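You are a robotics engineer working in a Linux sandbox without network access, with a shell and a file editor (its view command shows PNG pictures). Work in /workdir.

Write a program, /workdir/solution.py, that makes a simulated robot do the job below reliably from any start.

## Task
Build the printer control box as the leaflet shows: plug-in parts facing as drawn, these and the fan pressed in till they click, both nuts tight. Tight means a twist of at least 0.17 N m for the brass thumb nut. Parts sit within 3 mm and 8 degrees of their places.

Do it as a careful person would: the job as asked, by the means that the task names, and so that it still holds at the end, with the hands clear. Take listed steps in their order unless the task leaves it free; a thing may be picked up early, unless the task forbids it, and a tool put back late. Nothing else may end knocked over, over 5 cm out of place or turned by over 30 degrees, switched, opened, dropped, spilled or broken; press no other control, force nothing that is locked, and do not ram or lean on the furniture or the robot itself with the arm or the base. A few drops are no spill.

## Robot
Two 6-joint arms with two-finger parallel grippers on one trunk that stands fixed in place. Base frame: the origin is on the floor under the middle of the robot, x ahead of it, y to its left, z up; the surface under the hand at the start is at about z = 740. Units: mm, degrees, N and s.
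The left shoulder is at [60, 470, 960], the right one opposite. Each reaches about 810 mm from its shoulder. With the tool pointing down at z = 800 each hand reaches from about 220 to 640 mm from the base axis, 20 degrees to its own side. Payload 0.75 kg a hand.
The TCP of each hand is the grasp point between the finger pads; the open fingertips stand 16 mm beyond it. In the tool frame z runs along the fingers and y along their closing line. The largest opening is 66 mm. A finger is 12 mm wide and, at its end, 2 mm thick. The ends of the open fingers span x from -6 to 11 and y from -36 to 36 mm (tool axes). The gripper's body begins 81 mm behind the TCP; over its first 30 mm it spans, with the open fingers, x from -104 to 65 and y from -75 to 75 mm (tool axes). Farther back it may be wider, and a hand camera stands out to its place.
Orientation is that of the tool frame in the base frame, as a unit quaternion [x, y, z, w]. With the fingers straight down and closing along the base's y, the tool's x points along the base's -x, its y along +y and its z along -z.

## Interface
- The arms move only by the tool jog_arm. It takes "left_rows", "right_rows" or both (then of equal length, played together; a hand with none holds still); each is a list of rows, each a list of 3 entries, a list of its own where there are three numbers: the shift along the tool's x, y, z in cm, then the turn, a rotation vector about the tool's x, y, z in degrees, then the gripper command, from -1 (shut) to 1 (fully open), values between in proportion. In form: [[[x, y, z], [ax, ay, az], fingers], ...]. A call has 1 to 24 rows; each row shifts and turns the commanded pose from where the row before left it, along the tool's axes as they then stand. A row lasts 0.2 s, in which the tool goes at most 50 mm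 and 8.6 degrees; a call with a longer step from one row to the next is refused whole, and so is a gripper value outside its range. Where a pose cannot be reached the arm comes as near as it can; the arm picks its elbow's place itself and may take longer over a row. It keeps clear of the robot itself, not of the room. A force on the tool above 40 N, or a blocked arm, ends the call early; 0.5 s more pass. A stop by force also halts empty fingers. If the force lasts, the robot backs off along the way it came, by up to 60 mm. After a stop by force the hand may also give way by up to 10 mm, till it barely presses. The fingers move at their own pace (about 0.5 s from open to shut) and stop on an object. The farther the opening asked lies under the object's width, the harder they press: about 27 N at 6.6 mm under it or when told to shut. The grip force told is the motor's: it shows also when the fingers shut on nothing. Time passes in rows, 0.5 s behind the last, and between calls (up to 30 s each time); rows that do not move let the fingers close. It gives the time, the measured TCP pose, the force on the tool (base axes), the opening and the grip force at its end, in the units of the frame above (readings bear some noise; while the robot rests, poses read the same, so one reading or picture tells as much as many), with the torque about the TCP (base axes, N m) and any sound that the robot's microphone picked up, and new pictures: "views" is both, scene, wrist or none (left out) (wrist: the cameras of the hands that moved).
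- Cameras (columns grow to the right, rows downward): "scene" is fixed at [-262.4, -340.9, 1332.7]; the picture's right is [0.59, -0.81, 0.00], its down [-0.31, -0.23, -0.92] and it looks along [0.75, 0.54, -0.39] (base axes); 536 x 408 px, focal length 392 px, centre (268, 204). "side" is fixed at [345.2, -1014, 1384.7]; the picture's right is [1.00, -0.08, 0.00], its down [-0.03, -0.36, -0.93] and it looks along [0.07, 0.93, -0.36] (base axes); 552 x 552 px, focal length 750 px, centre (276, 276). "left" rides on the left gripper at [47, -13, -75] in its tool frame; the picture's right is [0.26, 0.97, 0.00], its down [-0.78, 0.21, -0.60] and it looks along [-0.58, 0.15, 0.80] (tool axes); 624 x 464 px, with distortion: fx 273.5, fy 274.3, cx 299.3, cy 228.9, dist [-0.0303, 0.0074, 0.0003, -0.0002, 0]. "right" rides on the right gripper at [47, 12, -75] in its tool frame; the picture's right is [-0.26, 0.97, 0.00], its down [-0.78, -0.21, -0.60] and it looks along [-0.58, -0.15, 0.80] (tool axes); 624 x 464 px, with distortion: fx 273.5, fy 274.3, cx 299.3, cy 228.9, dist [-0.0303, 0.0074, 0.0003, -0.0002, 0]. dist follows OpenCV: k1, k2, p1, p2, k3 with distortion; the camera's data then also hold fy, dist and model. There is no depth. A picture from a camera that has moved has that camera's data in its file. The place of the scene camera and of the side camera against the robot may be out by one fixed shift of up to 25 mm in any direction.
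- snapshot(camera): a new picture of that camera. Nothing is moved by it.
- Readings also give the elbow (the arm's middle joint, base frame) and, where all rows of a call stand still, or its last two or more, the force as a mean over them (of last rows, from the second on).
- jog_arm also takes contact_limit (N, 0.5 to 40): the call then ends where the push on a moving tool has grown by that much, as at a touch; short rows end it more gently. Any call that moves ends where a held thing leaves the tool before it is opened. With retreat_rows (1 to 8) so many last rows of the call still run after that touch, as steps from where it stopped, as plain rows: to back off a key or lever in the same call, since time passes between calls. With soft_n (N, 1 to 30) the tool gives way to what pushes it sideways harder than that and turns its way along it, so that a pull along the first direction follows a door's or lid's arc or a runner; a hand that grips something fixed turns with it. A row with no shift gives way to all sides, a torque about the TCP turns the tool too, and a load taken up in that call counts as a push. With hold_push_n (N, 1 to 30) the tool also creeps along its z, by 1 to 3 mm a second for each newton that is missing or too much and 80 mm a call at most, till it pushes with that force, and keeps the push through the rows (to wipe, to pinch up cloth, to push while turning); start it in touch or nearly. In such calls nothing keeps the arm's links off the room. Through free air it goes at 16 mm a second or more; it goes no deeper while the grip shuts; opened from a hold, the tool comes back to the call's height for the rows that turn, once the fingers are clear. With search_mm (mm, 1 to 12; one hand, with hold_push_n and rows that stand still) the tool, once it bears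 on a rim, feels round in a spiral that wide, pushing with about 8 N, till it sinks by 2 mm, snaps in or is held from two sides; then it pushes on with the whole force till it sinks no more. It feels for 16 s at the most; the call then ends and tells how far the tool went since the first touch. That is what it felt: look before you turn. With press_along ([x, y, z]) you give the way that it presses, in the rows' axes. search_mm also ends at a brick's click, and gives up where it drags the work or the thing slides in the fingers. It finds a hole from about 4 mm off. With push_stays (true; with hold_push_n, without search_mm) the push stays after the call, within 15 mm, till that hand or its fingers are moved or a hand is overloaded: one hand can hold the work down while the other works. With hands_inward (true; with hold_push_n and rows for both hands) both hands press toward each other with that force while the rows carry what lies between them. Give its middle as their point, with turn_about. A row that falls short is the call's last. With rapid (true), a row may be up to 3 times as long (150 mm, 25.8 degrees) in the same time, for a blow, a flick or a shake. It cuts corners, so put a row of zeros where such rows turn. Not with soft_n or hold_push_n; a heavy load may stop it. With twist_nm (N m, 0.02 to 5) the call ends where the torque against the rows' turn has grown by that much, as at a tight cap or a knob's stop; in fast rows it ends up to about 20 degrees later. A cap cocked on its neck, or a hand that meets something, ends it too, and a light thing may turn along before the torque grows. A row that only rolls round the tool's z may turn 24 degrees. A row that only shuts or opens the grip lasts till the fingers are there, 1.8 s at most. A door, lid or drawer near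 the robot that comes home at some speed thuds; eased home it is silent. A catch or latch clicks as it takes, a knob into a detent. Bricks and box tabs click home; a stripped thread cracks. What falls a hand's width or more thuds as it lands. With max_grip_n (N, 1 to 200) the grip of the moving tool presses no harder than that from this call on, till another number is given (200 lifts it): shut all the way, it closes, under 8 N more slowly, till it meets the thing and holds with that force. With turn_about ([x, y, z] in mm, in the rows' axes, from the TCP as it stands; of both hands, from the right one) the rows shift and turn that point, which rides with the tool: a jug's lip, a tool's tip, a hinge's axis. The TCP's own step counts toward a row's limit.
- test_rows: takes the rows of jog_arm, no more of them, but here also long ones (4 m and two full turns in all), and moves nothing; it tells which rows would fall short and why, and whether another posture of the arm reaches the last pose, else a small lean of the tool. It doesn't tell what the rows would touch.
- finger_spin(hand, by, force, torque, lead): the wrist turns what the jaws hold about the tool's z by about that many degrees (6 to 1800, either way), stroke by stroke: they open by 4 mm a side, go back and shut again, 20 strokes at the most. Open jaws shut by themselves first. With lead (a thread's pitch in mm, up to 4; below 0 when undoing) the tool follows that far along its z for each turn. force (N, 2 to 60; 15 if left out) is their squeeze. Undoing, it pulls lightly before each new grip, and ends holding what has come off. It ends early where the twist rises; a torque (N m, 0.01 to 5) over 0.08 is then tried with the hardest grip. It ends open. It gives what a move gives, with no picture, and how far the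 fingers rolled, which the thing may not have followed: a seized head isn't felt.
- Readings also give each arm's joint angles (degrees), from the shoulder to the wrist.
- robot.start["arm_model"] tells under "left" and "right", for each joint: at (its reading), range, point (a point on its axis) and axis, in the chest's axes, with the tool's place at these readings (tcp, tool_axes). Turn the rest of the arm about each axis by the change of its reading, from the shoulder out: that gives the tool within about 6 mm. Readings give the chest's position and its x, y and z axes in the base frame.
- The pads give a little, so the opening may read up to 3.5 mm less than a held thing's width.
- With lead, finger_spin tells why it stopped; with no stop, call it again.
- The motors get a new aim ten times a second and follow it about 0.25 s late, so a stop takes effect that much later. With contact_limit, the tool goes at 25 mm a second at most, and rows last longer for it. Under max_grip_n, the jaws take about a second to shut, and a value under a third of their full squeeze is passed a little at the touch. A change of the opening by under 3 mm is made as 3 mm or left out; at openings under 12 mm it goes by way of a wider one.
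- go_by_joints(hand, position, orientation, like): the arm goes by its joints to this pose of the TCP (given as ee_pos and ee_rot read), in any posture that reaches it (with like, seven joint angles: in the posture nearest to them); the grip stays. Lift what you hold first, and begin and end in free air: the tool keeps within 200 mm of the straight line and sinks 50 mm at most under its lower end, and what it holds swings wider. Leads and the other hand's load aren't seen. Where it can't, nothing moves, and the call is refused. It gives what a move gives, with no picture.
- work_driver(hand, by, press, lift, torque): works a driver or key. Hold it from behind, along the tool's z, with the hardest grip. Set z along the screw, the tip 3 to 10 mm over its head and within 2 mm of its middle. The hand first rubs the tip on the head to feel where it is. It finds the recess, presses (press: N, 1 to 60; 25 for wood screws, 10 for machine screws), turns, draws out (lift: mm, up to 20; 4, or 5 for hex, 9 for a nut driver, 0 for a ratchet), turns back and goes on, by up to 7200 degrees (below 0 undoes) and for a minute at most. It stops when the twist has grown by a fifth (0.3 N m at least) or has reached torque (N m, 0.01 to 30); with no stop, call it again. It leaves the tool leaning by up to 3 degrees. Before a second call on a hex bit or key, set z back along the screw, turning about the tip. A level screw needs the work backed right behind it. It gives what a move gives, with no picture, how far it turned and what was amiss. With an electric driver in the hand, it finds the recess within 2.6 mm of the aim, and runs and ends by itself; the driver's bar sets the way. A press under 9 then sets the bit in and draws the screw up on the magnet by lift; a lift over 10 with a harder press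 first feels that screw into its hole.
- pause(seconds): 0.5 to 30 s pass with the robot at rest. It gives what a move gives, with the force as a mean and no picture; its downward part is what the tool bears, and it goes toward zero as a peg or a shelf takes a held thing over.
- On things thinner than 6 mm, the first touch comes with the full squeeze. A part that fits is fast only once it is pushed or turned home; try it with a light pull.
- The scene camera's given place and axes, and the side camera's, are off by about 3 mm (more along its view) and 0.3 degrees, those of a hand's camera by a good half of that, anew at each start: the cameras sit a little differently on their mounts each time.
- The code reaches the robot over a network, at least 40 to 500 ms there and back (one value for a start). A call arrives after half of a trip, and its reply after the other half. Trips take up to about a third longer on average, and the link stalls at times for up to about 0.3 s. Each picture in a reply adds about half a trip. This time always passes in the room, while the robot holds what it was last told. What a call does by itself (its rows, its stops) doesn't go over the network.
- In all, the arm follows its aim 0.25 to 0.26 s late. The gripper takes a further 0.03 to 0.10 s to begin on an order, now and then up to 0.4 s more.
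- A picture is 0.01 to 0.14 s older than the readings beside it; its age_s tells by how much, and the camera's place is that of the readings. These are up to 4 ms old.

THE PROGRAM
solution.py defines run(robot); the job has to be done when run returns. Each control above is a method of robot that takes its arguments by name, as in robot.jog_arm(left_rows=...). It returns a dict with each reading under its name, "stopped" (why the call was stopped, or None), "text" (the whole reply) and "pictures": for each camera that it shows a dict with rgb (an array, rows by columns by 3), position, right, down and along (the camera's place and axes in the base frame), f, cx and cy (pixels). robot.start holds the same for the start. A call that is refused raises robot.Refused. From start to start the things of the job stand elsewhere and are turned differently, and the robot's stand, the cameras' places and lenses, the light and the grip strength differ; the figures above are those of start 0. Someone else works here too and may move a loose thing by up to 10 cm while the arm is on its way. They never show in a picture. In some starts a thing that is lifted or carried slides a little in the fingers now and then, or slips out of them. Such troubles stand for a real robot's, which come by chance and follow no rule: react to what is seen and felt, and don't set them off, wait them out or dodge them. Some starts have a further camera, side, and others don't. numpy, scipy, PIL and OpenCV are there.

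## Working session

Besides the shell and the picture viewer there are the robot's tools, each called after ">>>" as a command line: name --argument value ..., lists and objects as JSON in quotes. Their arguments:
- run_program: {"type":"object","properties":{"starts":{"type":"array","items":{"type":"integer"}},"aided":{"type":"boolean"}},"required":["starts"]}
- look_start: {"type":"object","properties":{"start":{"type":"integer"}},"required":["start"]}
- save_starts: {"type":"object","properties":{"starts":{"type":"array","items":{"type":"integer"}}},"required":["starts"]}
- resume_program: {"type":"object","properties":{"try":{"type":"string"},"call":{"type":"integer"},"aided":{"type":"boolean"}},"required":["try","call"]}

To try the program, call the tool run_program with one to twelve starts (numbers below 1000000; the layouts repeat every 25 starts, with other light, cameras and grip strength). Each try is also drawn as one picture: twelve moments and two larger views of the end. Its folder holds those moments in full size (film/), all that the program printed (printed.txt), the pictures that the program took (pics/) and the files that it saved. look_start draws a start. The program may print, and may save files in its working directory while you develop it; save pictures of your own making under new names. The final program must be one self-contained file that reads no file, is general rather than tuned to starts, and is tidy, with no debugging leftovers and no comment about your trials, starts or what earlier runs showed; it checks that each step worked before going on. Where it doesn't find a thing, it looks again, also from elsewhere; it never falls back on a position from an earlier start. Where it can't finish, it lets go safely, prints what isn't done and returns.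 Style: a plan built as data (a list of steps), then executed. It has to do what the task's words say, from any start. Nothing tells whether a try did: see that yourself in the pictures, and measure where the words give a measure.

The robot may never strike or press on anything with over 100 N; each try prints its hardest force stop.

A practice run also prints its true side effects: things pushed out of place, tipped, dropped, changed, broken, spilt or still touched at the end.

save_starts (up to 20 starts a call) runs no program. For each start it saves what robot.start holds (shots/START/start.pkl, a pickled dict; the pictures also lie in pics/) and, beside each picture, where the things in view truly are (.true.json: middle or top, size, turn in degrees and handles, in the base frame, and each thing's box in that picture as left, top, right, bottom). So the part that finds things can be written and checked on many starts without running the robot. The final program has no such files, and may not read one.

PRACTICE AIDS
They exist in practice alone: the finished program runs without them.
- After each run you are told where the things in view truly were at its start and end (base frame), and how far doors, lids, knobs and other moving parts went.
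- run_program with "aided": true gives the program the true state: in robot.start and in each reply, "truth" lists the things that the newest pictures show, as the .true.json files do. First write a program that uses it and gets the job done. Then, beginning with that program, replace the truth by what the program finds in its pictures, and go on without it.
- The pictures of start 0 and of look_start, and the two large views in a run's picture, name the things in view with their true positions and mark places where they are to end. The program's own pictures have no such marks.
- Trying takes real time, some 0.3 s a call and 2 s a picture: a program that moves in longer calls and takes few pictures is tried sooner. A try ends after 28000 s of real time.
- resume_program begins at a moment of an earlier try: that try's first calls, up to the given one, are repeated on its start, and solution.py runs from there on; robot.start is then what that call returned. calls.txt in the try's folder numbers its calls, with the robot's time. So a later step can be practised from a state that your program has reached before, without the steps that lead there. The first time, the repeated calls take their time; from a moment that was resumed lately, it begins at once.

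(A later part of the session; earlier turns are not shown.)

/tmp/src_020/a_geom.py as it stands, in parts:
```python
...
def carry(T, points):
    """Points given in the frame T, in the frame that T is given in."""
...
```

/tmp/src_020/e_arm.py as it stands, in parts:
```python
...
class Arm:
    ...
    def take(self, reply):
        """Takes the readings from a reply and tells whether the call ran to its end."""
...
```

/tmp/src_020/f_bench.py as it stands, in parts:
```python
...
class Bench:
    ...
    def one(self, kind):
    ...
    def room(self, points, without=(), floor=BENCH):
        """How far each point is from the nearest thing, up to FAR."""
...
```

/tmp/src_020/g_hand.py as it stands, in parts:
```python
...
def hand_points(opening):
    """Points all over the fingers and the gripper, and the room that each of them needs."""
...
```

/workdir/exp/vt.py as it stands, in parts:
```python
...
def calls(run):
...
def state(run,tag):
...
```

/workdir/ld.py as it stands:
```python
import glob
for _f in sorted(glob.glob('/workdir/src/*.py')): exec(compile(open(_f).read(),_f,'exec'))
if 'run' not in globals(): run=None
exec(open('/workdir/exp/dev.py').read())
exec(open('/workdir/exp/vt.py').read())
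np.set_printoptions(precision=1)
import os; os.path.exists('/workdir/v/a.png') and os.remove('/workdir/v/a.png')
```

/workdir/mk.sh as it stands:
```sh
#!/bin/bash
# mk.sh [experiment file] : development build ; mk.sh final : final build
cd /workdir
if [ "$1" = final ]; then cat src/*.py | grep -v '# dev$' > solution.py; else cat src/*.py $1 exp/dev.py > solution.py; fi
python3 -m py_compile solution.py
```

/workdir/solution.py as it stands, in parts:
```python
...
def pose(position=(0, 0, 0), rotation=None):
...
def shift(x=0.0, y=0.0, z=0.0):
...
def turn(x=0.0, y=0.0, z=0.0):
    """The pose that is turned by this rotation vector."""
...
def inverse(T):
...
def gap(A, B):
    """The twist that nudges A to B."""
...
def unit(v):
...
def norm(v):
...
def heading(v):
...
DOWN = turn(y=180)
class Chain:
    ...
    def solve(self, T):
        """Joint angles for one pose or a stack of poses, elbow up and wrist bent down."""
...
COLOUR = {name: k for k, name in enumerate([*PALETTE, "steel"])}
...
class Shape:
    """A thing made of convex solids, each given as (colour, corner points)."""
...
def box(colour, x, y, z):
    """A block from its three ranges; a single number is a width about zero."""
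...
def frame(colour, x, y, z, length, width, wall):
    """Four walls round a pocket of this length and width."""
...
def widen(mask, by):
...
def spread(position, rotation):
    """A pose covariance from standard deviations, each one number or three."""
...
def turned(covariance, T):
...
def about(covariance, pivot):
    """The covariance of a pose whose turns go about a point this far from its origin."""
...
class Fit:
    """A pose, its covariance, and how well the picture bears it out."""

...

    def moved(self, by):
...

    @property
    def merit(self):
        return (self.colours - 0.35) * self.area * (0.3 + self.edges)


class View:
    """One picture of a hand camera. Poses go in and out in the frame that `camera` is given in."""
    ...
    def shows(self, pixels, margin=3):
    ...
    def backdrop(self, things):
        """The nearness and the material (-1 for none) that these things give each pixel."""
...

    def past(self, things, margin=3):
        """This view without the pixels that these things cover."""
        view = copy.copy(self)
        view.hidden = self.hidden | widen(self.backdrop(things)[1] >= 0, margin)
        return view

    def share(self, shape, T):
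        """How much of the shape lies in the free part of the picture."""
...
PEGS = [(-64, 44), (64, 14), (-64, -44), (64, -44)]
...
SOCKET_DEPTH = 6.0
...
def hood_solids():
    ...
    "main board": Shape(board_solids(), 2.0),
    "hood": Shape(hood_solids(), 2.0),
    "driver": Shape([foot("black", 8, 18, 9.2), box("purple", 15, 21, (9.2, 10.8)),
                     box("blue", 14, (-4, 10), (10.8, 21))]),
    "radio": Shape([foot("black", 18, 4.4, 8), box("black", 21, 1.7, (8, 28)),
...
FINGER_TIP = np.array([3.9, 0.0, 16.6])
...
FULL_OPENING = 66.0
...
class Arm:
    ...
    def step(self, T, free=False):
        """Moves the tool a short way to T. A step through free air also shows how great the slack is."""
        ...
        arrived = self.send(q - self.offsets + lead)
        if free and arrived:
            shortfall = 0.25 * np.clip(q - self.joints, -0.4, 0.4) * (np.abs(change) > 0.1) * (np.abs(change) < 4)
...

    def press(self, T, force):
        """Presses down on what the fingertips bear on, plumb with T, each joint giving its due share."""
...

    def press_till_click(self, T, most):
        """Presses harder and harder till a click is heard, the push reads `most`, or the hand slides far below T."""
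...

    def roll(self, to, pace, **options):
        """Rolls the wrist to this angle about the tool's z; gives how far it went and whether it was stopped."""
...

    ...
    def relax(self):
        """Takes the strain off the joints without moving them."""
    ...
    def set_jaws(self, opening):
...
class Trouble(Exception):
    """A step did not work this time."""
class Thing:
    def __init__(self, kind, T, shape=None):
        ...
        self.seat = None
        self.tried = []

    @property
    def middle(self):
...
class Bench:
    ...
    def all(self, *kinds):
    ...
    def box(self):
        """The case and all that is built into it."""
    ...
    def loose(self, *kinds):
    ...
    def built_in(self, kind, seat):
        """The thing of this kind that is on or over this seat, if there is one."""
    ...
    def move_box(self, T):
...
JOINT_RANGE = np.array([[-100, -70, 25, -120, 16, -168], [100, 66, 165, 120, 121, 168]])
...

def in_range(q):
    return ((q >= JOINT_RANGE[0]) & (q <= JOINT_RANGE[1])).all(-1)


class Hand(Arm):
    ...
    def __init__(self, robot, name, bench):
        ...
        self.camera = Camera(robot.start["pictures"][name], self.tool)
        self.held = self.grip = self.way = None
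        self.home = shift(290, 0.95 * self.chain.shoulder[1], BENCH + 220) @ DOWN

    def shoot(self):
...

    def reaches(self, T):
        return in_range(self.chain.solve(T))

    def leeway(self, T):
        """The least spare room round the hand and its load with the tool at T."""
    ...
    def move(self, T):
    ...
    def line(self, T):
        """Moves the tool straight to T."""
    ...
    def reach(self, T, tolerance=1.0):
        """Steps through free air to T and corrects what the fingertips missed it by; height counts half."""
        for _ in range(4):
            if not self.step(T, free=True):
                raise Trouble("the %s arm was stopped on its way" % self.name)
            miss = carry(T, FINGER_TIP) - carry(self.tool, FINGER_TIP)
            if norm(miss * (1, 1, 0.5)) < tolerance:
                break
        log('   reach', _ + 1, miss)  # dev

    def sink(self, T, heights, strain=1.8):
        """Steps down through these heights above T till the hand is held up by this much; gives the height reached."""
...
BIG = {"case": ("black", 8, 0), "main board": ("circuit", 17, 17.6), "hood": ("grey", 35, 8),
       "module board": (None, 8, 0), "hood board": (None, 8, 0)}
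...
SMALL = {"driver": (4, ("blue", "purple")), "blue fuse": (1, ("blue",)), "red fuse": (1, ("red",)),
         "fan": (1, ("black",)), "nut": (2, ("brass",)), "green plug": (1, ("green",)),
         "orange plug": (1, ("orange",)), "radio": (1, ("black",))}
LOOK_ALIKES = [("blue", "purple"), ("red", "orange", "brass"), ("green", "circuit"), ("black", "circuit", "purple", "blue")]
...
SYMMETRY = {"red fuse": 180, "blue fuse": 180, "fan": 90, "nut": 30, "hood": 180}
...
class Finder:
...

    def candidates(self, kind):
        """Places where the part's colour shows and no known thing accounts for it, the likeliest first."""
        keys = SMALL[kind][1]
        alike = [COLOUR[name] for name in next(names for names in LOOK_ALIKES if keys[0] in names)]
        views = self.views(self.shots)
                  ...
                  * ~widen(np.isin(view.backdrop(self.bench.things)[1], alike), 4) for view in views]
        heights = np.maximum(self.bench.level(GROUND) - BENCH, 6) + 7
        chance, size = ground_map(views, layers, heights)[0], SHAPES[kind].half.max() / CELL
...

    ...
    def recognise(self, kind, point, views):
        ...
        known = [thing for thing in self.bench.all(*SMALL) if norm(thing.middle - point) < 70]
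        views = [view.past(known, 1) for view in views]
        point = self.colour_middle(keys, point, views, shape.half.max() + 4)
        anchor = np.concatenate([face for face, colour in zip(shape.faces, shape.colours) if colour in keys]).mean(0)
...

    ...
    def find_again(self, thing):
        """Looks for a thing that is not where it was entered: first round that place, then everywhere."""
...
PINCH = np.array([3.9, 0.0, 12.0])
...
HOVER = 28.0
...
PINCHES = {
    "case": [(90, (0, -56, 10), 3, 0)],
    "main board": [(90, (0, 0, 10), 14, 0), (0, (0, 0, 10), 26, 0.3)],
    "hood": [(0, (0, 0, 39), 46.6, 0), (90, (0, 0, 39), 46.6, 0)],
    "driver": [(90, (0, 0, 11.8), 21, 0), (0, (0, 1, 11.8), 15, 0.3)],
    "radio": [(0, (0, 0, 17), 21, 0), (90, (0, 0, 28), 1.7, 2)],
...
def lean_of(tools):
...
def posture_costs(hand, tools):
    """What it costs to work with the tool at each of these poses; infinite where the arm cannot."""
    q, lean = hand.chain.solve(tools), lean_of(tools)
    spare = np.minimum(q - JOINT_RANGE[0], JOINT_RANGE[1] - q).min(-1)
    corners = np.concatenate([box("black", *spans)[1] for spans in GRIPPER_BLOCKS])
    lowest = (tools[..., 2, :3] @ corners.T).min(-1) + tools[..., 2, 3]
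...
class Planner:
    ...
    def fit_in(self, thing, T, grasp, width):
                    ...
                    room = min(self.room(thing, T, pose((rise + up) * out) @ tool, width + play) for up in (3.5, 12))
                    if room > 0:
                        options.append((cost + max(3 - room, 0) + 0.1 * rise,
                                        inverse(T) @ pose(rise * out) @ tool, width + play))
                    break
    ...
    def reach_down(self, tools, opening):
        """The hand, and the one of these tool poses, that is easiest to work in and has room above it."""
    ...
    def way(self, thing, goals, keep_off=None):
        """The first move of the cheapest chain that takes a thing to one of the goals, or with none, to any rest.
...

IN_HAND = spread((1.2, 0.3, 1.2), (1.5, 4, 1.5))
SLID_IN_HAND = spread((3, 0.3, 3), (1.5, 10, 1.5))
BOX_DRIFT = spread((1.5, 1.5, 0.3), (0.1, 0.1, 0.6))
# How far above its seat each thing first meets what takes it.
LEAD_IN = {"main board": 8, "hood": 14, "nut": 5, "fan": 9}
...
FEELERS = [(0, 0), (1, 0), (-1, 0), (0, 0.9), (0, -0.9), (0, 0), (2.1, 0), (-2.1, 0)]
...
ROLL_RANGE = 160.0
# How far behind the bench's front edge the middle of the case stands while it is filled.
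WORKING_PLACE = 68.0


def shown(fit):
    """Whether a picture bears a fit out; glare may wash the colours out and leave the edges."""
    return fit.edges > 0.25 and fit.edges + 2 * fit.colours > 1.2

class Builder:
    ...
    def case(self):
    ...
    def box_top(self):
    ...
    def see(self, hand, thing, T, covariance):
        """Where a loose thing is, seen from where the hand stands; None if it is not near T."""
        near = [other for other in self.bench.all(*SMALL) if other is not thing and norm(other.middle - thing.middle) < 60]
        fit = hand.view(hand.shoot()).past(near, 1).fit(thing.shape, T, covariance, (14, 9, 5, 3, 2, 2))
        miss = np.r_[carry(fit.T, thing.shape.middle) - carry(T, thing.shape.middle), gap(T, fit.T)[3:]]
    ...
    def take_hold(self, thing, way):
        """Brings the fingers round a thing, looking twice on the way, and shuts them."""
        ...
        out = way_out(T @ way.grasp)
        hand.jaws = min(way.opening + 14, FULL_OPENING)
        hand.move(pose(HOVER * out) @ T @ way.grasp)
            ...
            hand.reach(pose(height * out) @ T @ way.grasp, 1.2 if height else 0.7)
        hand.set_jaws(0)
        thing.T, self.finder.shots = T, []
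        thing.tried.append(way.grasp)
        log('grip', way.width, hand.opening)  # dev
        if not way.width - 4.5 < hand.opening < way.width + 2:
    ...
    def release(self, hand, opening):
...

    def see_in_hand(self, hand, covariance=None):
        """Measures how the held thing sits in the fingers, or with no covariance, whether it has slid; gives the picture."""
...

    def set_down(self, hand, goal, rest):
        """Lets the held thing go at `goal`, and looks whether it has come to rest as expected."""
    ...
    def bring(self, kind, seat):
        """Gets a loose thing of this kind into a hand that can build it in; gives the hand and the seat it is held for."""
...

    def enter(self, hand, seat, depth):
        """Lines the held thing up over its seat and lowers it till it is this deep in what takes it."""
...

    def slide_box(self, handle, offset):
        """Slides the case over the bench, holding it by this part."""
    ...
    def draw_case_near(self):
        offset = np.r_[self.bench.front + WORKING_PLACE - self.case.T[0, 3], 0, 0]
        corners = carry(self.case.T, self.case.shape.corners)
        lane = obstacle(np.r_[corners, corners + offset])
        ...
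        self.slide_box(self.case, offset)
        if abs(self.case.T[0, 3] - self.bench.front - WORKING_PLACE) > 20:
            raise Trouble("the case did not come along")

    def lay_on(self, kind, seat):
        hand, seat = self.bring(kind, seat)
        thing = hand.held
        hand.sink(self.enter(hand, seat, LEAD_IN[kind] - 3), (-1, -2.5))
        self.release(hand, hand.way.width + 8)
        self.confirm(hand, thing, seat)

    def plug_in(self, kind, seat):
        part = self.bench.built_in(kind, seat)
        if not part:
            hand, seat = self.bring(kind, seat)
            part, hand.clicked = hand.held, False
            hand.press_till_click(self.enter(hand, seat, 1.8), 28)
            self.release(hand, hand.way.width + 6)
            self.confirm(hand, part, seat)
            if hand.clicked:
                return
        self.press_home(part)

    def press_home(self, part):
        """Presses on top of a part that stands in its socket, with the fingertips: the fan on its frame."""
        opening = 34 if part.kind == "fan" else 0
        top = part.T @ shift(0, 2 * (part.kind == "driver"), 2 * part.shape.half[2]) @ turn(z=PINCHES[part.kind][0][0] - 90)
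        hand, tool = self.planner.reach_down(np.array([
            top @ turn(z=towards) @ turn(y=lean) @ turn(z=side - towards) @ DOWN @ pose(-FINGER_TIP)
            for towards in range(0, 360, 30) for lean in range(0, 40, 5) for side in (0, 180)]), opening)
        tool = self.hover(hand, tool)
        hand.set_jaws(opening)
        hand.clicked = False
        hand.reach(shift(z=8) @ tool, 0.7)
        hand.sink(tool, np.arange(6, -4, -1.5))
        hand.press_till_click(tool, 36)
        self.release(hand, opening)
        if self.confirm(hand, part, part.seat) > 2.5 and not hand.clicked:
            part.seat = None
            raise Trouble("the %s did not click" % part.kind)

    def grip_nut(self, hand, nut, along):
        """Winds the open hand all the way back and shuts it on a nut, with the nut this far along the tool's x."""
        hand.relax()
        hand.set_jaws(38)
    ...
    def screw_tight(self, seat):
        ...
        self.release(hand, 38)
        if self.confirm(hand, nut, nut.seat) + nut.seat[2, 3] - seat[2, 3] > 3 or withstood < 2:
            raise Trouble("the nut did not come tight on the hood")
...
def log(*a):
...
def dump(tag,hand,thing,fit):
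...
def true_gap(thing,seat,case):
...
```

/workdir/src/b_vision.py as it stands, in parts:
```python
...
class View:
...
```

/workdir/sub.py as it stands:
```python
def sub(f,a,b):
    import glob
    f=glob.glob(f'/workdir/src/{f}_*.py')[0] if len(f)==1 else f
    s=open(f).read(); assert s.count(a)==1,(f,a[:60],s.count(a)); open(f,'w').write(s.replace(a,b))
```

View /workdir/v/a.png

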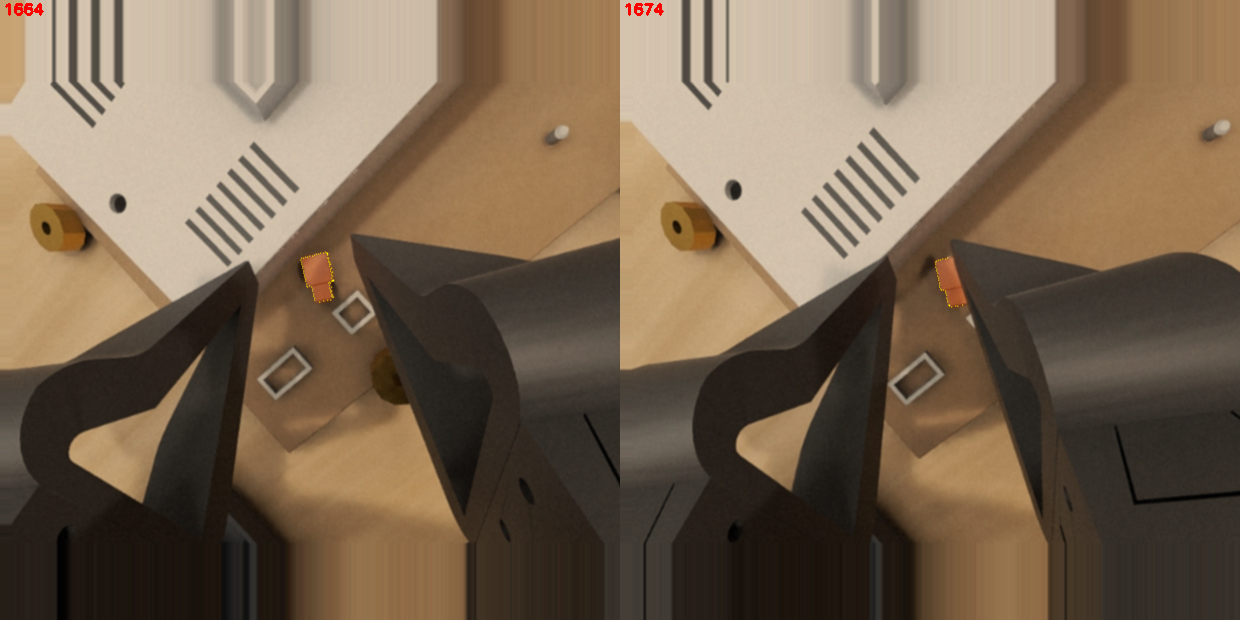

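```bash
cd /workdir; export OMP_NUM_THREADS=1 OPENBLAS_NUM_THREADS=1; python3 - <<'E'
exec(open('/workdir/ld.py').read())
C=calls('020_start3'); f=state('020_start3',11); h=f.hands[1]; b=f.bench
print(b.one('orange plug').middle)
for n in range(1661,1673):
    r=C[n][2]
    if C[n][0]=='snapshot': continue
    h.take(r); T=h.tool
    P,need=hand_points(round(h.opening)); W=carry(T,P); room=b.room(W,[b.one('orange plug')]); k=room.argmin()
    print(n,C[n][0][:3],T[:3,3],h.opening,'room',room[k].round(1),P[k],r['right_wrist_force'],np.round(C[n][1].get('position',0),1))
E
```

```text
[ 479.1 -142.6  754.1]
1661 jog [446.3 -67.3 865.5] 37.1 room 45.0 [ -1.  -18.5  16.6] [9.0, 11.7, -1.7] 0
1662 jog [ 476.5 -138.2  793.2] 36.5 room 2.0 [  6.8 -20.1  16.6] [0.6, 4.4, 12.9] 0
1663 pau [ 476.9 -138.   793.1] 36.5 room 1.6 [  6.8 -20.1  16.6] [0.5, 3.9, 10.6] 0
1665 jog [ 475.9 -138.8  790.2] 22.7 room 4.5 [  8.8 -13.6  16.6] [-2.3, -3.0, 4.1] 0
1666 go_ [ 480.4 -136.   788.9] 22.0 room 0.2 [  8.8 -13.1  16.6] [-7.7, -4.8, 21.8] [ 479.5 -130.5  772.6]
1667 go_ [ 480.8 -136.   789.1] 22.1 room -0.2 [  8.8 -13.1  16.6] [-4.5, 0.4, 15.4] [ 483.  -128.2  785.8]
1668 go_ [ 481.9 -135.4  788.9] 22.1 room -1.4 [  8.8 -13.1  16.6] [-5.3, -1.2, 20.4] [ 478.9 -131.6  769.8]
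1669 go_ [ 482.1 -135.5  789.1] 22.1 room -1.3 [  8.8 -13.1  16.6] [-6.8, -3.5, 15.5] [ 483.3 -128.6  783.1]
1670 go_ [ 482.2 -135.3  788.9] 22.3 room -1.5 [  8.8 -13.1  16.6] [-3.8, -0.5, 22.8] [ 477.9 -132.5  767.1]
1671 go_ [ 482.5 -135.3  788.9] 22.1 room -1.5 [  8.8 -13.1  16.6] [-0.7, 3.6, 16.0] [ 481.7 -128.6  780.3]
1672 go_ [ 482.7 -135.2  788.7] 22.3 room -1.7 [  8.8 -13.1  16.6] [-3.2, -0.4, 26.3] [ 475.8 -132.4  764.3]
```

```bash
cd /workdir; export OMP_NUM_THREADS=1 OPENBLAS_NUM_THREADS=1; for t in see confirm box; do echo $t; cat runs/020_start[136]/log.txt runs/01[45]*/log.txt | grep " $t " | sed -E "s/^#[0-9]+ $t //; s/ \[.*//" | awk '{n=NF; k=$1; e=$(n-1); c=$n; N[k]++; if(e<0.52||c<0.55) L[k]=L[k]" "e"/"c} END{for(k in N) print "  ",k,N[k],L[k]}'; done
```

```text
see
   orange 32  0.32/0.71 0.31/0.66 0.10/0.24
   fan 7 
   driver 85  0.41/0.62 0.49/0.69 0.43/0.70
   nut 91  0.11/0.36 0.40/0.46 0.92/0.17 0.88/0.50
   red 15 
   radio 19  0.55/0.48 0.43/0.66 0.44/0.59 0.31/0.87
   main 14 
   case 10 
   hood 12 
   green 29  0.05/0.00
   blue 25  0.93/0.54 0.94/0.51 0.89/0.51 0.90/0.51 0.86/0.54
confirm
   0.59 1 
   0.68 1 
   orange 2 
   fan 2  0.45/0.99
   driver 17 
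   nut 8 
   0.32 1  0.32/0.62
   red 6  0.50/0.70
   radio 3  0.51/0.98 0.18/0.78
   0.70 1 
   0.16 1  0.16/1.00
   main 3 
   0.53 1 
   0.91 1 
   0.74 1 
   0.83 1 
   hood 2 
   0.66 1 
   0.57 1 
   0.85 1 
   green 2 
   blue 4  0.43/0.83
box
   #1646 1 
   main 139  0.37/0.87 0.40/0.87 0.32/0.87 0.51/0.89 0.43/0.85 0.47/0.85 0.46/0.89 0.48/0.88 0.51/0.88 0.30/0.81 0.37/0.81 0.36/0.80 0.38/0.79 0.35/0.72 0.32/0.71 0.05/0.16 0.11/0.06
   case 18 
   #2494 1 
   hood 38 
```

```bash
cd /workdir; export OMP_NUM_THREADS=1 OPENBLAS_NUM_THREADS=1; grep -E " box main board 0\.[0-4]| see (driver|nut) 0\.4" runs/020_start[136]/log.txt | cut -c15-100; python3 fv.py 2 620 1 020_start3:829 020_start6:977
```

```text
1/log.txt:#343 see driver 0.41 0.62 [-0.2 0.5 -0.4 -0.2 -0.8 1.4]
3/log.txt:#299 see driver 0.49 0.69 [-1.4 -3.2 3.5 -1.4 -0.9 -1.6]
3/log.txt:#304 see driver 0.43 0.70 [0.5 -0. 1.1 -0.4 -0.7 0.6]
3/log.txt:#779 box main board 0.37 0.87 [-1.2 -0. 0.2 0. -0. 0.2]
3/log.txt:#816 box main board 0.40 0.87 [-1.8 0.5 0.4 0. -0. 0.7]
3/log.txt:#829 box main board 0.32 0.87 [-1.3 0.3 0.1 0. 0. 0.4]
3/log.txt:#909 box main board 0.43 0.85 [-1.5 0.4 0.3 -0. -0. 0.7]
3/log.txt:#920 box main board 0.47 0.85 [-0.3 0. -0.1 -0. -0. 0.4]
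3/log.txt:#1196 box main board 0.46 0.89 [0.3 0.5 1.2 -0.1 0.3 -0.2]
3/log.txt:#1200 box main board 0.48 0.88 [-0. 0.4 -0.1 0. -0. 0. ]
3/log.txt:#1448 box main board 0.30 0.81 [-0.2 -0.2 0.2 -0. 0. -0.3]
3/log.txt:#2052 see nut 0.40 0.46 [0.4 -2.2 -3.8 -1.1 -9.5 1.3]
6/log.txt:#675 box main board 0.37 0.81 [-1.2 -0.8 0.7 0. 0. 0.1]
6/log.txt:#730 box main board 0.36 0.80 [-0. -0.5 0.3 -0. 0. 0. ]
6/log.txt:#743 box main board 0.38 0.79 [0.9 -0.6 0.2 -0. -0. 0.2]
6/log.txt:#870 box main board 0.35 0.72 [0.1 0. 0.2 -0. -0. 0.6]
6/log.txt:#995 box main board 0.32 0.71 [0.3 -2.2 -0.3 -0. 0. -0.3]
6/log.txt:#1259 box main board 0.05 0.16 [-0.2 -0.5 0.1 0.2 0.1 -0. ]
6/log.txt:#1335 box main board 0.11 0.06 [4. 1.8 -0. -0.2 -0.2 -0.4]
```

View /workdir/v/a.png

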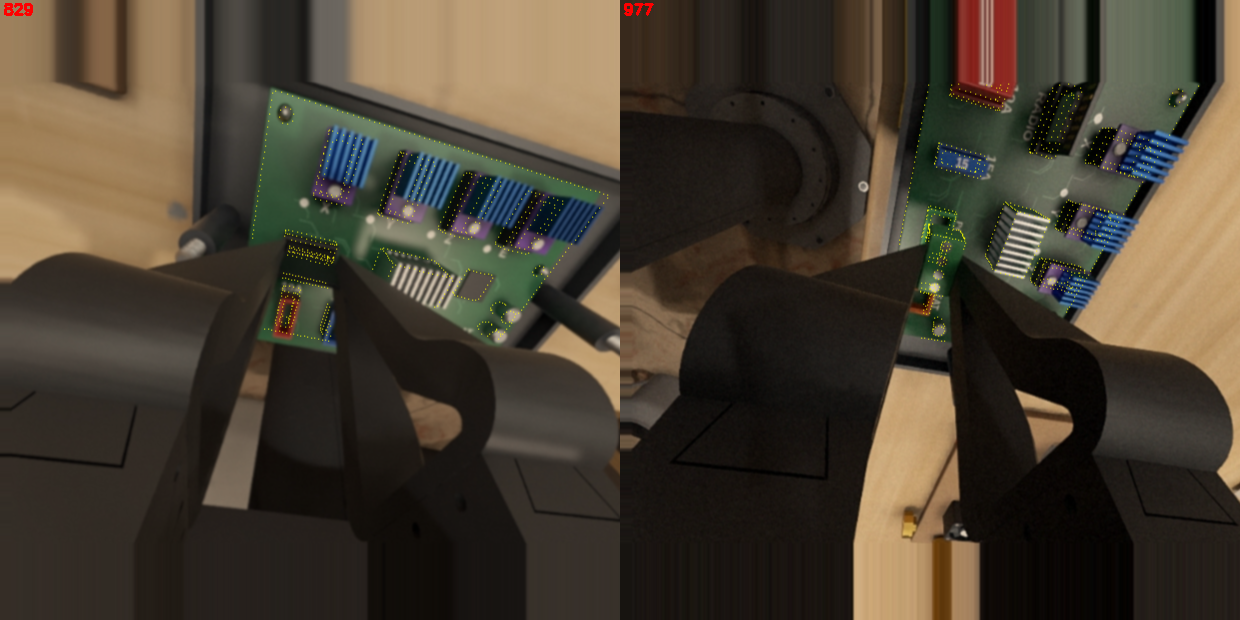

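```bash
cd /workdir; export OMP_NUM_THREADS=1 OPENBLAS_NUM_THREADS=1; cat > /tmp/ed1.py <<'E'
exec(open('/workdir/sub.py').read())
import re
def between(f,a,b,new):
    import glob
    p=glob.glob(f'/workdir/src/{f}_*.py')[0]; s=open(p).read(); i=s.index(a); j=s.index(b,i); open(p,'w').write(s[:i]+new+s[j:])
# arm
sub('e','''    @property
    def tool(self):''','''    @property
    def push(self):
        return self.reply[self.name + "_wrist_force"][2]

    @property
    def tool(self):''')
sub('e','if free and arrived:','if free and arrived and self.push < 8:')
between('e','    def press_till_click','    def roll(','''    def press_till_click(self, T, most, stray):
        """Presses harder and harder till a click is heard, the push reads `most`, or the hand strays this far aside."""
        for force in range(6, 50, 3):
            miss = carry(self.tool, FINGER_TIP) - carry(T, FINGER_TIP)
            if self.clicked or self.push > most or norm(miss[:2]) > stray or miss[2] < -4 or not self.press(T, force):
                break
            log('   pressed', force, gap(T, self.tool)[:3], self.reply[self.name + '_wrist_force'], self.clicked)  # dev

''')
# hand
sub('g','''def in_range(q):
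    return ((q >= JOINT_RANGE[0]) & (q <= JOINT_RANGE[1])).all(-1)
''','''def spare_range(q):
    """How far these joint angles are from the nearest end of their working range."""
    return np.minimum(q - JOINT_RANGE[0], JOINT_RANGE[1] - q).min(-1)
''')
sub('g','''    def reaches(self, T):
        return in_range(self.chain.solve(T))''','''    def reaches(self, T, margin=0):
        return spare_range(self.chain.solve(T)) >= margin''')
sub('i','''    q, lean = hand.chain.solve(tools), lean_of(tools)
    spare = np.minimum(q - JOINT_RANGE[0], JOINT_RANGE[1] - q).min(-1)
''','''    spare, lean = spare_range(hand.chain.solve(tools)), lean_of(tools)
''')
sub('g','''            if not self.step(T, free=True):
                raise Trouble("the %s arm was stopped on its way" % self.name)
            miss = carry(T, FINGER_TIP) - carry(self.tool, FINGER_TIP)
''','''            arrived = self.step(T, free=True)
            miss = carry(T, FINGER_TIP) - carry(self.tool, FINGER_TIP)
            if not arrived or (self.push > 11 and miss[2] < -3):
                raise Trouble("the %s hand met something on its way" % self.name)
''')
sub('g',"log('   reach', _ + 1, miss)","log('   reach', _ + 1, miss, self.more_lead[1:3] * 10, self.more_slack[1:3] * 10)")
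sub('g','''        self.held = self.grip = self.way = None
''','''        self.held = self.grip = self.way = None
        self.grip_edges = 0.0
''')
sub('f','''        self.tried = []
''','''        self.tried = []
        self.clicked, self.presses = False, 0
''')
# planner
sub('i','''                    if room > 0:
                        options.append((cost + max(3 - room, 0) + 0.1 * rise,
''','''                    above = min(self.room(thing, T, pose(up * out) @ tool, width + play) for up in (24, 36))
                    if min(room, above) > 0:
                        options.append((cost + max(3 - room, 0) + 0.7 * max(6 - above, 0) + 0.1 * rise,
''')
# vision
sub('b','''    def past(self, things, margin=3):
        """This view without the pixels that these things cover."""
        view = copy.copy(self)
        view.hidden = self.hidden | widen(self.backdrop(things)[1] >= 0, margin)
''','''    def past(self, things, margin=3, colours=range(len(COLOUR))):
        """This view without the pixels that these things cover, or cover with these colours."""
        view = copy.copy(self)
        view.hidden = self.hidden | widen(np.isin(self.backdrop(things)[1], colours), margin)
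''')
sub('c','''    "hood": Shape(hood_solids(), 2.0),
''','''    "hood": Shape(hood_solids(), 2.0),
    "vents": Shape([box("black", x, y, (33, 33.1)) for x in ((-70, -30), (30, 70)) for y in ((-46, -22), (22, 46))], 20.0),
''')
# finder
between('h','        keys = SMALL[kind][1]\n        alike','        heights = np.maximum','''        keys = [COLOUR[key] for key in SMALL[kind][1]]
        alike = [COLOUR[name] for name in next(names for names in LOOK_ALIKES if SMALL[kind][1][0] in names)]
        views, layers = self.views(self.shots), []
        for view in views:
            known = view.backdrop(self.bench.things + self.vents())[1]
            layers.append(view.chance[..., keys].max(-1) * ~widen(np.isin(known, keys), 4)
                          * np.where(widen(np.isin(known, alike), 4), 0.4, 1))
''')
sub('h','''    def candidates(self, kind):''','''    def vents(self):
        return [Thing("vents", self.bench.one("hood").T)]

    def candidates(self, kind):''')
sub('h','''        views = [view.past(known, 1) for view in views]
        point = self.colour''','''        views = [view.past(known, 1).past(self.bench.all(*BIG) + self.vents(), 2, keys) for view in views]
        point = self.colour''')
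# builder
between('j','IN_HAND =','BOX_DRIFT','''IN_HAND = spread((1.2, 0.3, 1.2), (1.5, 3, 1.5))
SLID_IN_HAND = spread((3, 0.3, 3), (1.5, 5, 1.5))
''')
sub('j','''# How far behind the bench's front edge the middle of the case stands while it is filled.
WORKING_PLACE = 68.0
''','''# While it is filled, the middle of the case stands this far behind the bench's front edge, and this far from the robot.
FROM_EDGE, FROM_ROBOT = 68.0, 345.0
# The main board tips when it is pressed behind the line through its two rear pegs.
TIPPING_LINE = np.array(PEGS[:2])
''')
sub('j','fit.edges > 0.25 and fit.edges + 2 * fit.colours > 1.2','fit.edges > 0.36 and fit.edges + 2 * fit.colours > 1.2')
sub('j','.past(near, 1).fit(thing.shape','.past(near, 1).fit_closely(thing.shape')
between('j','        hand.jaws = min(way.opening + 14','        hand.set_jaws(0)\n        thing.T, self','''        hand.set_jaws(min(way.opening + 14, FULL_OPENING))
        hover = next(pose(rise * out) for rise in HOVER + np.arange(0, 19, 6)
                     if rise > HOVER + 15 or hand.leeway(pose(rise * out) @ T @ way.grasp) > 8)
        hand.move(hover @ T @ way.grasp)
        for height, covariance in ((10, spread((3, 3, 2), (2, 2, 5))), (0, spread((1.5, 1.5, 1), (1, 1, 3)))):
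            T = self.see(hand, thing, T, covariance)
            if T is None:
                hand.line(pose(HOVER * out) @ hand.tool)
                self.finder.find_again(thing)
                raise Trouble("the %s was not where it had been" % thing.kind)
            if height:
                thing.tried.append(way.grasp)
                hand.set_jaws(way.opening)
                if norm(gap(hand.tool, hover @ T @ way.grasp)[:2]) > 4:
                    hand.reach(hover @ T @ way.grasp, 3)
            hand.reach(pose(height * out) @ T @ way.grasp, 1.2 if height else 0.7)
''')
sub('j','''        thing.T, self.finder.shots = T, []
        thing.tried.append(way.grasp)
''','''        thing.T, self.finder.shots = T, []
''')
between('j','    def see_in_hand','    def set_down','''    def see_in_hand(self, hand, anew=False):
        """Measures how the held thing sits in the fingers, anew or if it has slid; gives the picture."""
        view, thing = hand.view(hand.shoot()), hand.held
        thing.T, view.aloft = hand.tool @ hand.grip, True
        pivot = carry(hand.tool, PINCH) - thing.T[:3, 3]
        near, slid = (view.fit_closely(thing.shape, thing.T, about(turned(covariance, hand.tool), pivot), reaches)
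                      for covariance, reaches in ((IN_HAND, (8, 5, 3, 2, 2)), (SLID_IN_HAND, (16, 12, 8, 5, 3, 2, 2))))
        fit = slid if slid.edges > near.edges + 0.15 * anew else near
        kept = view.fit(thing.shape, thing.T, spread(0.1, 0.1), (2,)).edges
        moved = anew or kept < min(0.35 * hand.grip_edges, 0.45 * fit.edges)
        log('in hand', 'NEW' if anew else 'SLID' if moved else '', kept, fit.edges, fit.colours, gap(hand.grip, inverse(hand.tool) @ fit.T) if moved else '', hand.opening)  # dev
        dump('hand', hand, thing, fit if moved else Fit(thing.T, None))  # dev
        if hand.opening < 0.4 * hand.way.width - 1 or (hand.opening < 1 and fit.colours < 0.5):
            hand.held = None
            self.finder.find_again(thing)
            raise Trouble("the %s slipped out of the fingers" % thing.kind)
        hand.grip_edges = fit.edges if moved else kept
        if moved:
            hand.grip, thing.T, hand.askew = inverse(hand.tool) @ fit.T, fit.T, fit.edges < 0.42
        return view

    def fit_box(self, view, covariance, covers):
        """The fit of the uppermost big thing in the case, or None if too little of it shows."""
        top = self.box_top
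        view = view.past([part for part in self.bench.box() if part.kind in SMALL and part.seat[2, 3] >= top.seat[2, 3]]
                         + [*covers], 6)
        fits = [view.fit(top.shape, top.T, covariance, reaches) for reaches in ((14, 9, 5, 3, 2, 2), (5, 3, 2, 2))]
        return max(fits, key=lambda fit: fit.edges) if view.share(top.shape, top.T) > 0.15 else None

    def see_box(self, hand, view, covariance, covers=()):
        """Measures where the case stands."""
        fit = self.fit_box(view, covariance, covers)
        if fit:
            log('box', self.box_top.kind, fit.edges, fit.colours, gap(self.box_top.T, fit.T))  # dev
            dump('box', hand, self.box_top, fit)  # dev
            if fit.edges < 0.33 or fit.colours < 0.5:
                raise Trouble("the case was not where it had been")
            self.bench.move_box(fit.T @ inverse(self.box_top.seat))

    def pick_up(self, thing, way):
        hand = self.take_hold(thing, way)
        for rise in (6, 22):
            hand.step(shift(z=rise) @ hand.tool)
        self.see_in_hand(hand, anew=True)
        if hand.askew:
            raise Trouble("the %s lay askew in the fingers" % thing.kind)
        return hand

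''')
sub('g','self.grip_edges = 0.0','self.grip_edges, self.askew = 0.0, False')
between('j','    def enter(','    def slide_box','''    def enter(self, hand, seat, went_in):
        """Lines the held thing up over its seat and feels round there till `went_in` says so; gives the tool's goal."""
        def aim():
            tool = self.case.T @ seat @ inverse(hand.grip)
            if hand.askew or not hand.reaches(tool, -2.5):
                raise Trouble("the %s lay askew in the fingers" % thing.kind)
            return tool

        thing = hand.held
        rim = LEAD_IN.get(thing.kind, SOCKET_DEPTH)
        hand.move(shift(z=rim + 22) @ aim())
        self.see_box(hand, self.see_in_hand(hand), spread(5, 1.5), [thing])
        for feeler in np.array(FEELERS) * (1 if thing.kind in SMALL else 2.5):
            hand.reach(shift(z=rim + 6) @ aim(), 1.5)
            self.see_box(hand, self.see_in_hand(hand), BOX_DRIFT, [thing])
            tool = shift(*(unit(hand.tool[:2, :2].T).T @ feeler)) @ aim()
            hand.reach(shift(z=rim + 2) @ tool, 0.6)
            log('feeler', feeler)  # dev
            if went_in(hand, tool, rim):
                thing.seat = seat
                return tool
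        raise Trouble("the %s did not go in" % thing.kind)

    def drops_on(self, hand, tool, rim):
        """Lowers a thing that goes on without force, and lifts it again if it is held up."""
        height = hand.sink(tool, np.arange(rim, -1.5, -1.5), 4)
        hand.shoot(); log('entered', hand.held.kind, rim - height, 'true', true_gap(hand.held, inverse(self.case.T) @ tool @ hand.grip, self.case))  # dev
        if height > 3:
            hand.step(shift(z=5) @ hand.tool)
        return height <= 3

    def catches(self, hand, tool, rim):
        """Lowers and presses a push fit. In doubt it is lifted a little: a socket that has caught it comes along."""
        hand.clicked = False
        depth = rim - hand.sink(tool, np.arange(rim, rim - 6.5, -1.5), 3.5)
        hand.shoot(); log('entered', hand.held.kind, depth, 'true', true_gap(hand.held, inverse(self.case.T) @ tool @ hand.grip, self.case))  # dev
        hand.press_till_click(tool, 28 if depth > 0.4 else 14, 1.8)
        if hand.clicked or depth > 1.2:
            return True
        hand.relax()
        hand.step(shift(z=4.5) @ hand.tool)
        fit = self.fit_box(hand.view(hand.shoot()), spread((1.5, 1.5, 3), (3, 3, 1)), [hand.held])
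        rise = fit and carry(fit.T @ inverse(self.box_top.T), hand.held.T[:3, 3])[2] - hand.held.T[2, 3]
        log('rose', rise, fit and fit.edges)  # dev
        if fit and rise > 1.8:
            hand.sink(tool, np.arange(rim, rim - 6.5, -1.5), 3.5)
            hand.press_till_click(tool, 28, 1.8)
            return True
        return False

    def confirm(self, hand, thing):
        """Checks by a picture that a thing is on its seat; gives how far above that it seems to stand."""
        hand.set_jaws(FULL_OPENING)
        view = hand.view(hand.shoot())
        seat, thing.seat = thing.seat, None
        with contextlib.suppress(Trouble):
            self.see_box(hand, view, spread(3, 1), [thing])
        T = self.case.T @ seat
        fit = view.fit_closely(thing.shape, T, spread((0.7, 0.7, 3), 4), (12, 8, 5, 3, 2, 2))
        miss = gap(T, fit.T)
        log('confirm', thing.kind, fit.edges, fit.colours, miss, 'true', true_gap(thing, seat, self.case))  # dev
        dump('seat', hand, thing, fit)  # dev
        if not (shown(fit) and norm(miss[:2]) < 4 and -4 < miss[2] < 6.5 and norm(miss[3:5]) < (15 if thing.kind in SMALL else 2.5)):
            self.finder.find_again(thing)
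            raise Trouble("the %s was not on its seat" % thing.kind)
        thing.T, thing.seat = T, seat
        return miss[2]

''')
sub('j','''        offset = np.r_[self.bench.front + WORKING_PLACE - self.case.T[0, 3], 0, 0]
''','''        place = max(self.bench.front + FROM_EDGE, FROM_ROBOT)
        offset = np.r_[place - self.case.T[0, 3], 0, 0]
''')
sub('j','abs(self.case.T[0, 3] - self.bench.front - WORKING_PLACE) > 20','abs(self.case.T[0, 3] - place) > 20')
between('j','    def lay_on','    def grip_nut','''    def lay_on(self, kind, seat):
        hand, seat = self.bring(kind, seat)
        thing = hand.held
        hand.sink(self.enter(hand, seat, self.drops_on), (-1, -2.5))
        self.release(hand, hand.way.width + 8)
        self.confirm(hand, thing)

    def plug_in(self, kind, seat):
        part = self.bench.built_in(kind, seat) or self.standing_in(kind, seat)
        if not part:
            hand, seat = self.bring(kind, seat)
            part = hand.held
            self.enter(hand, seat, self.catches)
            self.release(hand, hand.way.width + 6)
            part.clicked, part.T = hand.clicked, self.case.T @ seat
            hand.shoot(); log('released', part.clicked, true_gap(part, seat, self.case))  # dev
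        if not part.clicked:
            self.press_home(part)

    def standing_in(self, kind, seat):
        """A part entered as loose that stands in the mouth of this socket, and is now entered as built in."""
        for part, yaw in itertools.product(self.bench.loose(kind), range(0, 360, SYMMETRY.get(kind, 360))):
            miss = gap(self.case.T @ seat @ turn(z=yaw), part.T)
            if norm(miss[:2]) < 3 and miss[2] < LEAD_IN.get(kind, SOCKET_DEPTH) - 1 and norm(miss[3:]) < 15:
                part.seat = seat @ turn(z=yaw)
                return part

    def pressing_poses(self, part):
        """Tool poses with the fingertips on top of a seated part, and their opening.

        The fan is pressed on its frame. Where the main board would tip, one finger holds it down by its heat sink.
        """
        a = b = part.seat[:2, 3] + (0, 2 * (part.kind == "driver"))
        if part.kind == "fan":
            a, b = a - (18, 0), b + (18, 0)
        elif np.linalg.det(a - TIPPING_LINE) > 0 < a[0]:
            b = np.array([-4, -1])
        opening = max(round(norm(b - a)) - 2, 0)
        closing = heading(b - a) if opening else PINCHES[part.kind][0][0]
        top = self.case.T @ shift(*(a + b) / 2, part.seat[2, 3] + 2 * part.shape.half[2]) @ turn(z=closing - 90)
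        return np.array([top @ turn(z=towards) @ turn(y=lean) @ turn(z=side - towards) @ DOWN @ pose(-FINGER_TIP)
                         for towards in range(0, 360, 180 if opening else 30)
                         for lean in range(0, 40, 5) for side in (0, 180)]), opening

    def press_home(self, part):
        """Presses with the fingertips on a part that stands in its socket, till it clicks."""
        tools, opening = self.pressing_poses(part)
        hand, tool = self.planner.reach_down(tools, opening)
        tool = self.hover(hand, tool)
        hand.set_jaws(opening)
        hand.clicked = False
        rim = LEAD_IN.get(part.kind, SOCKET_DEPTH)
        hand.reach(shift(z=rim + 2) @ tool, 0.7)
        hand.sink(tool, np.arange(rim, -5, -1.5))
        hand.press_till_click(tool, 36, 4)
        height = hand.tool[2, 3] - tool[2, 3]
        self.release(hand, opening)
        part.clicked, part.presses = hand.clicked, part.presses + 1
        hand.shoot(); log('pressed home', part.clicked, height, true_gap(part, part.seat, self.case))  # dev
        if not part.clicked:
            if not -3.5 < height < rim - 1:
                self.finder.find_again(part)
                raise Trouble("the %s was not in its socket" % part.kind)
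            self.confirm(hand, part)
            if part.presses < 3 or height > 0.7:
                raise Trouble("the %s did not click" % part.kind)

''')
sub('j','self.confirm(hand, nut, nut.seat) +','self.confirm(hand, nut) +')
E
python3 /tmp/ed1.py && cat >> sub.py <<'E'
def between(f,a,b,new):
    import glob
    p=glob.glob(f'/workdir/src/{f}_*.py')[0]; s=open(p).read(); i=s.index(a); j=s.index(b,i); open(p,'w').write(s[:i]+new+s[j:])
E
grep -n "in_range" src/*.py exp/vt.py; ./mk.sh; python3 -m pyflakes solution.py 2>&1 | head; python3 -c "
import numpy as np
L=np.array([(-64,44),(64,14)])
for a in ((-42,34),(-14,34),(14,34),(42,34),(42,-34),(8,-34)): print(a,np.linalg.det(np.array(a)-L))"
```

```text
python3.13: No module named pyflakes
(-42, 34) -620.0000000000002
(-14, 34) 219.9999999999999
(14, 34) 1060.0
(42, 34) 1900.0000000000005
(42, -34) -6804.000000000006
(8, -34) -7823.999999999991
```

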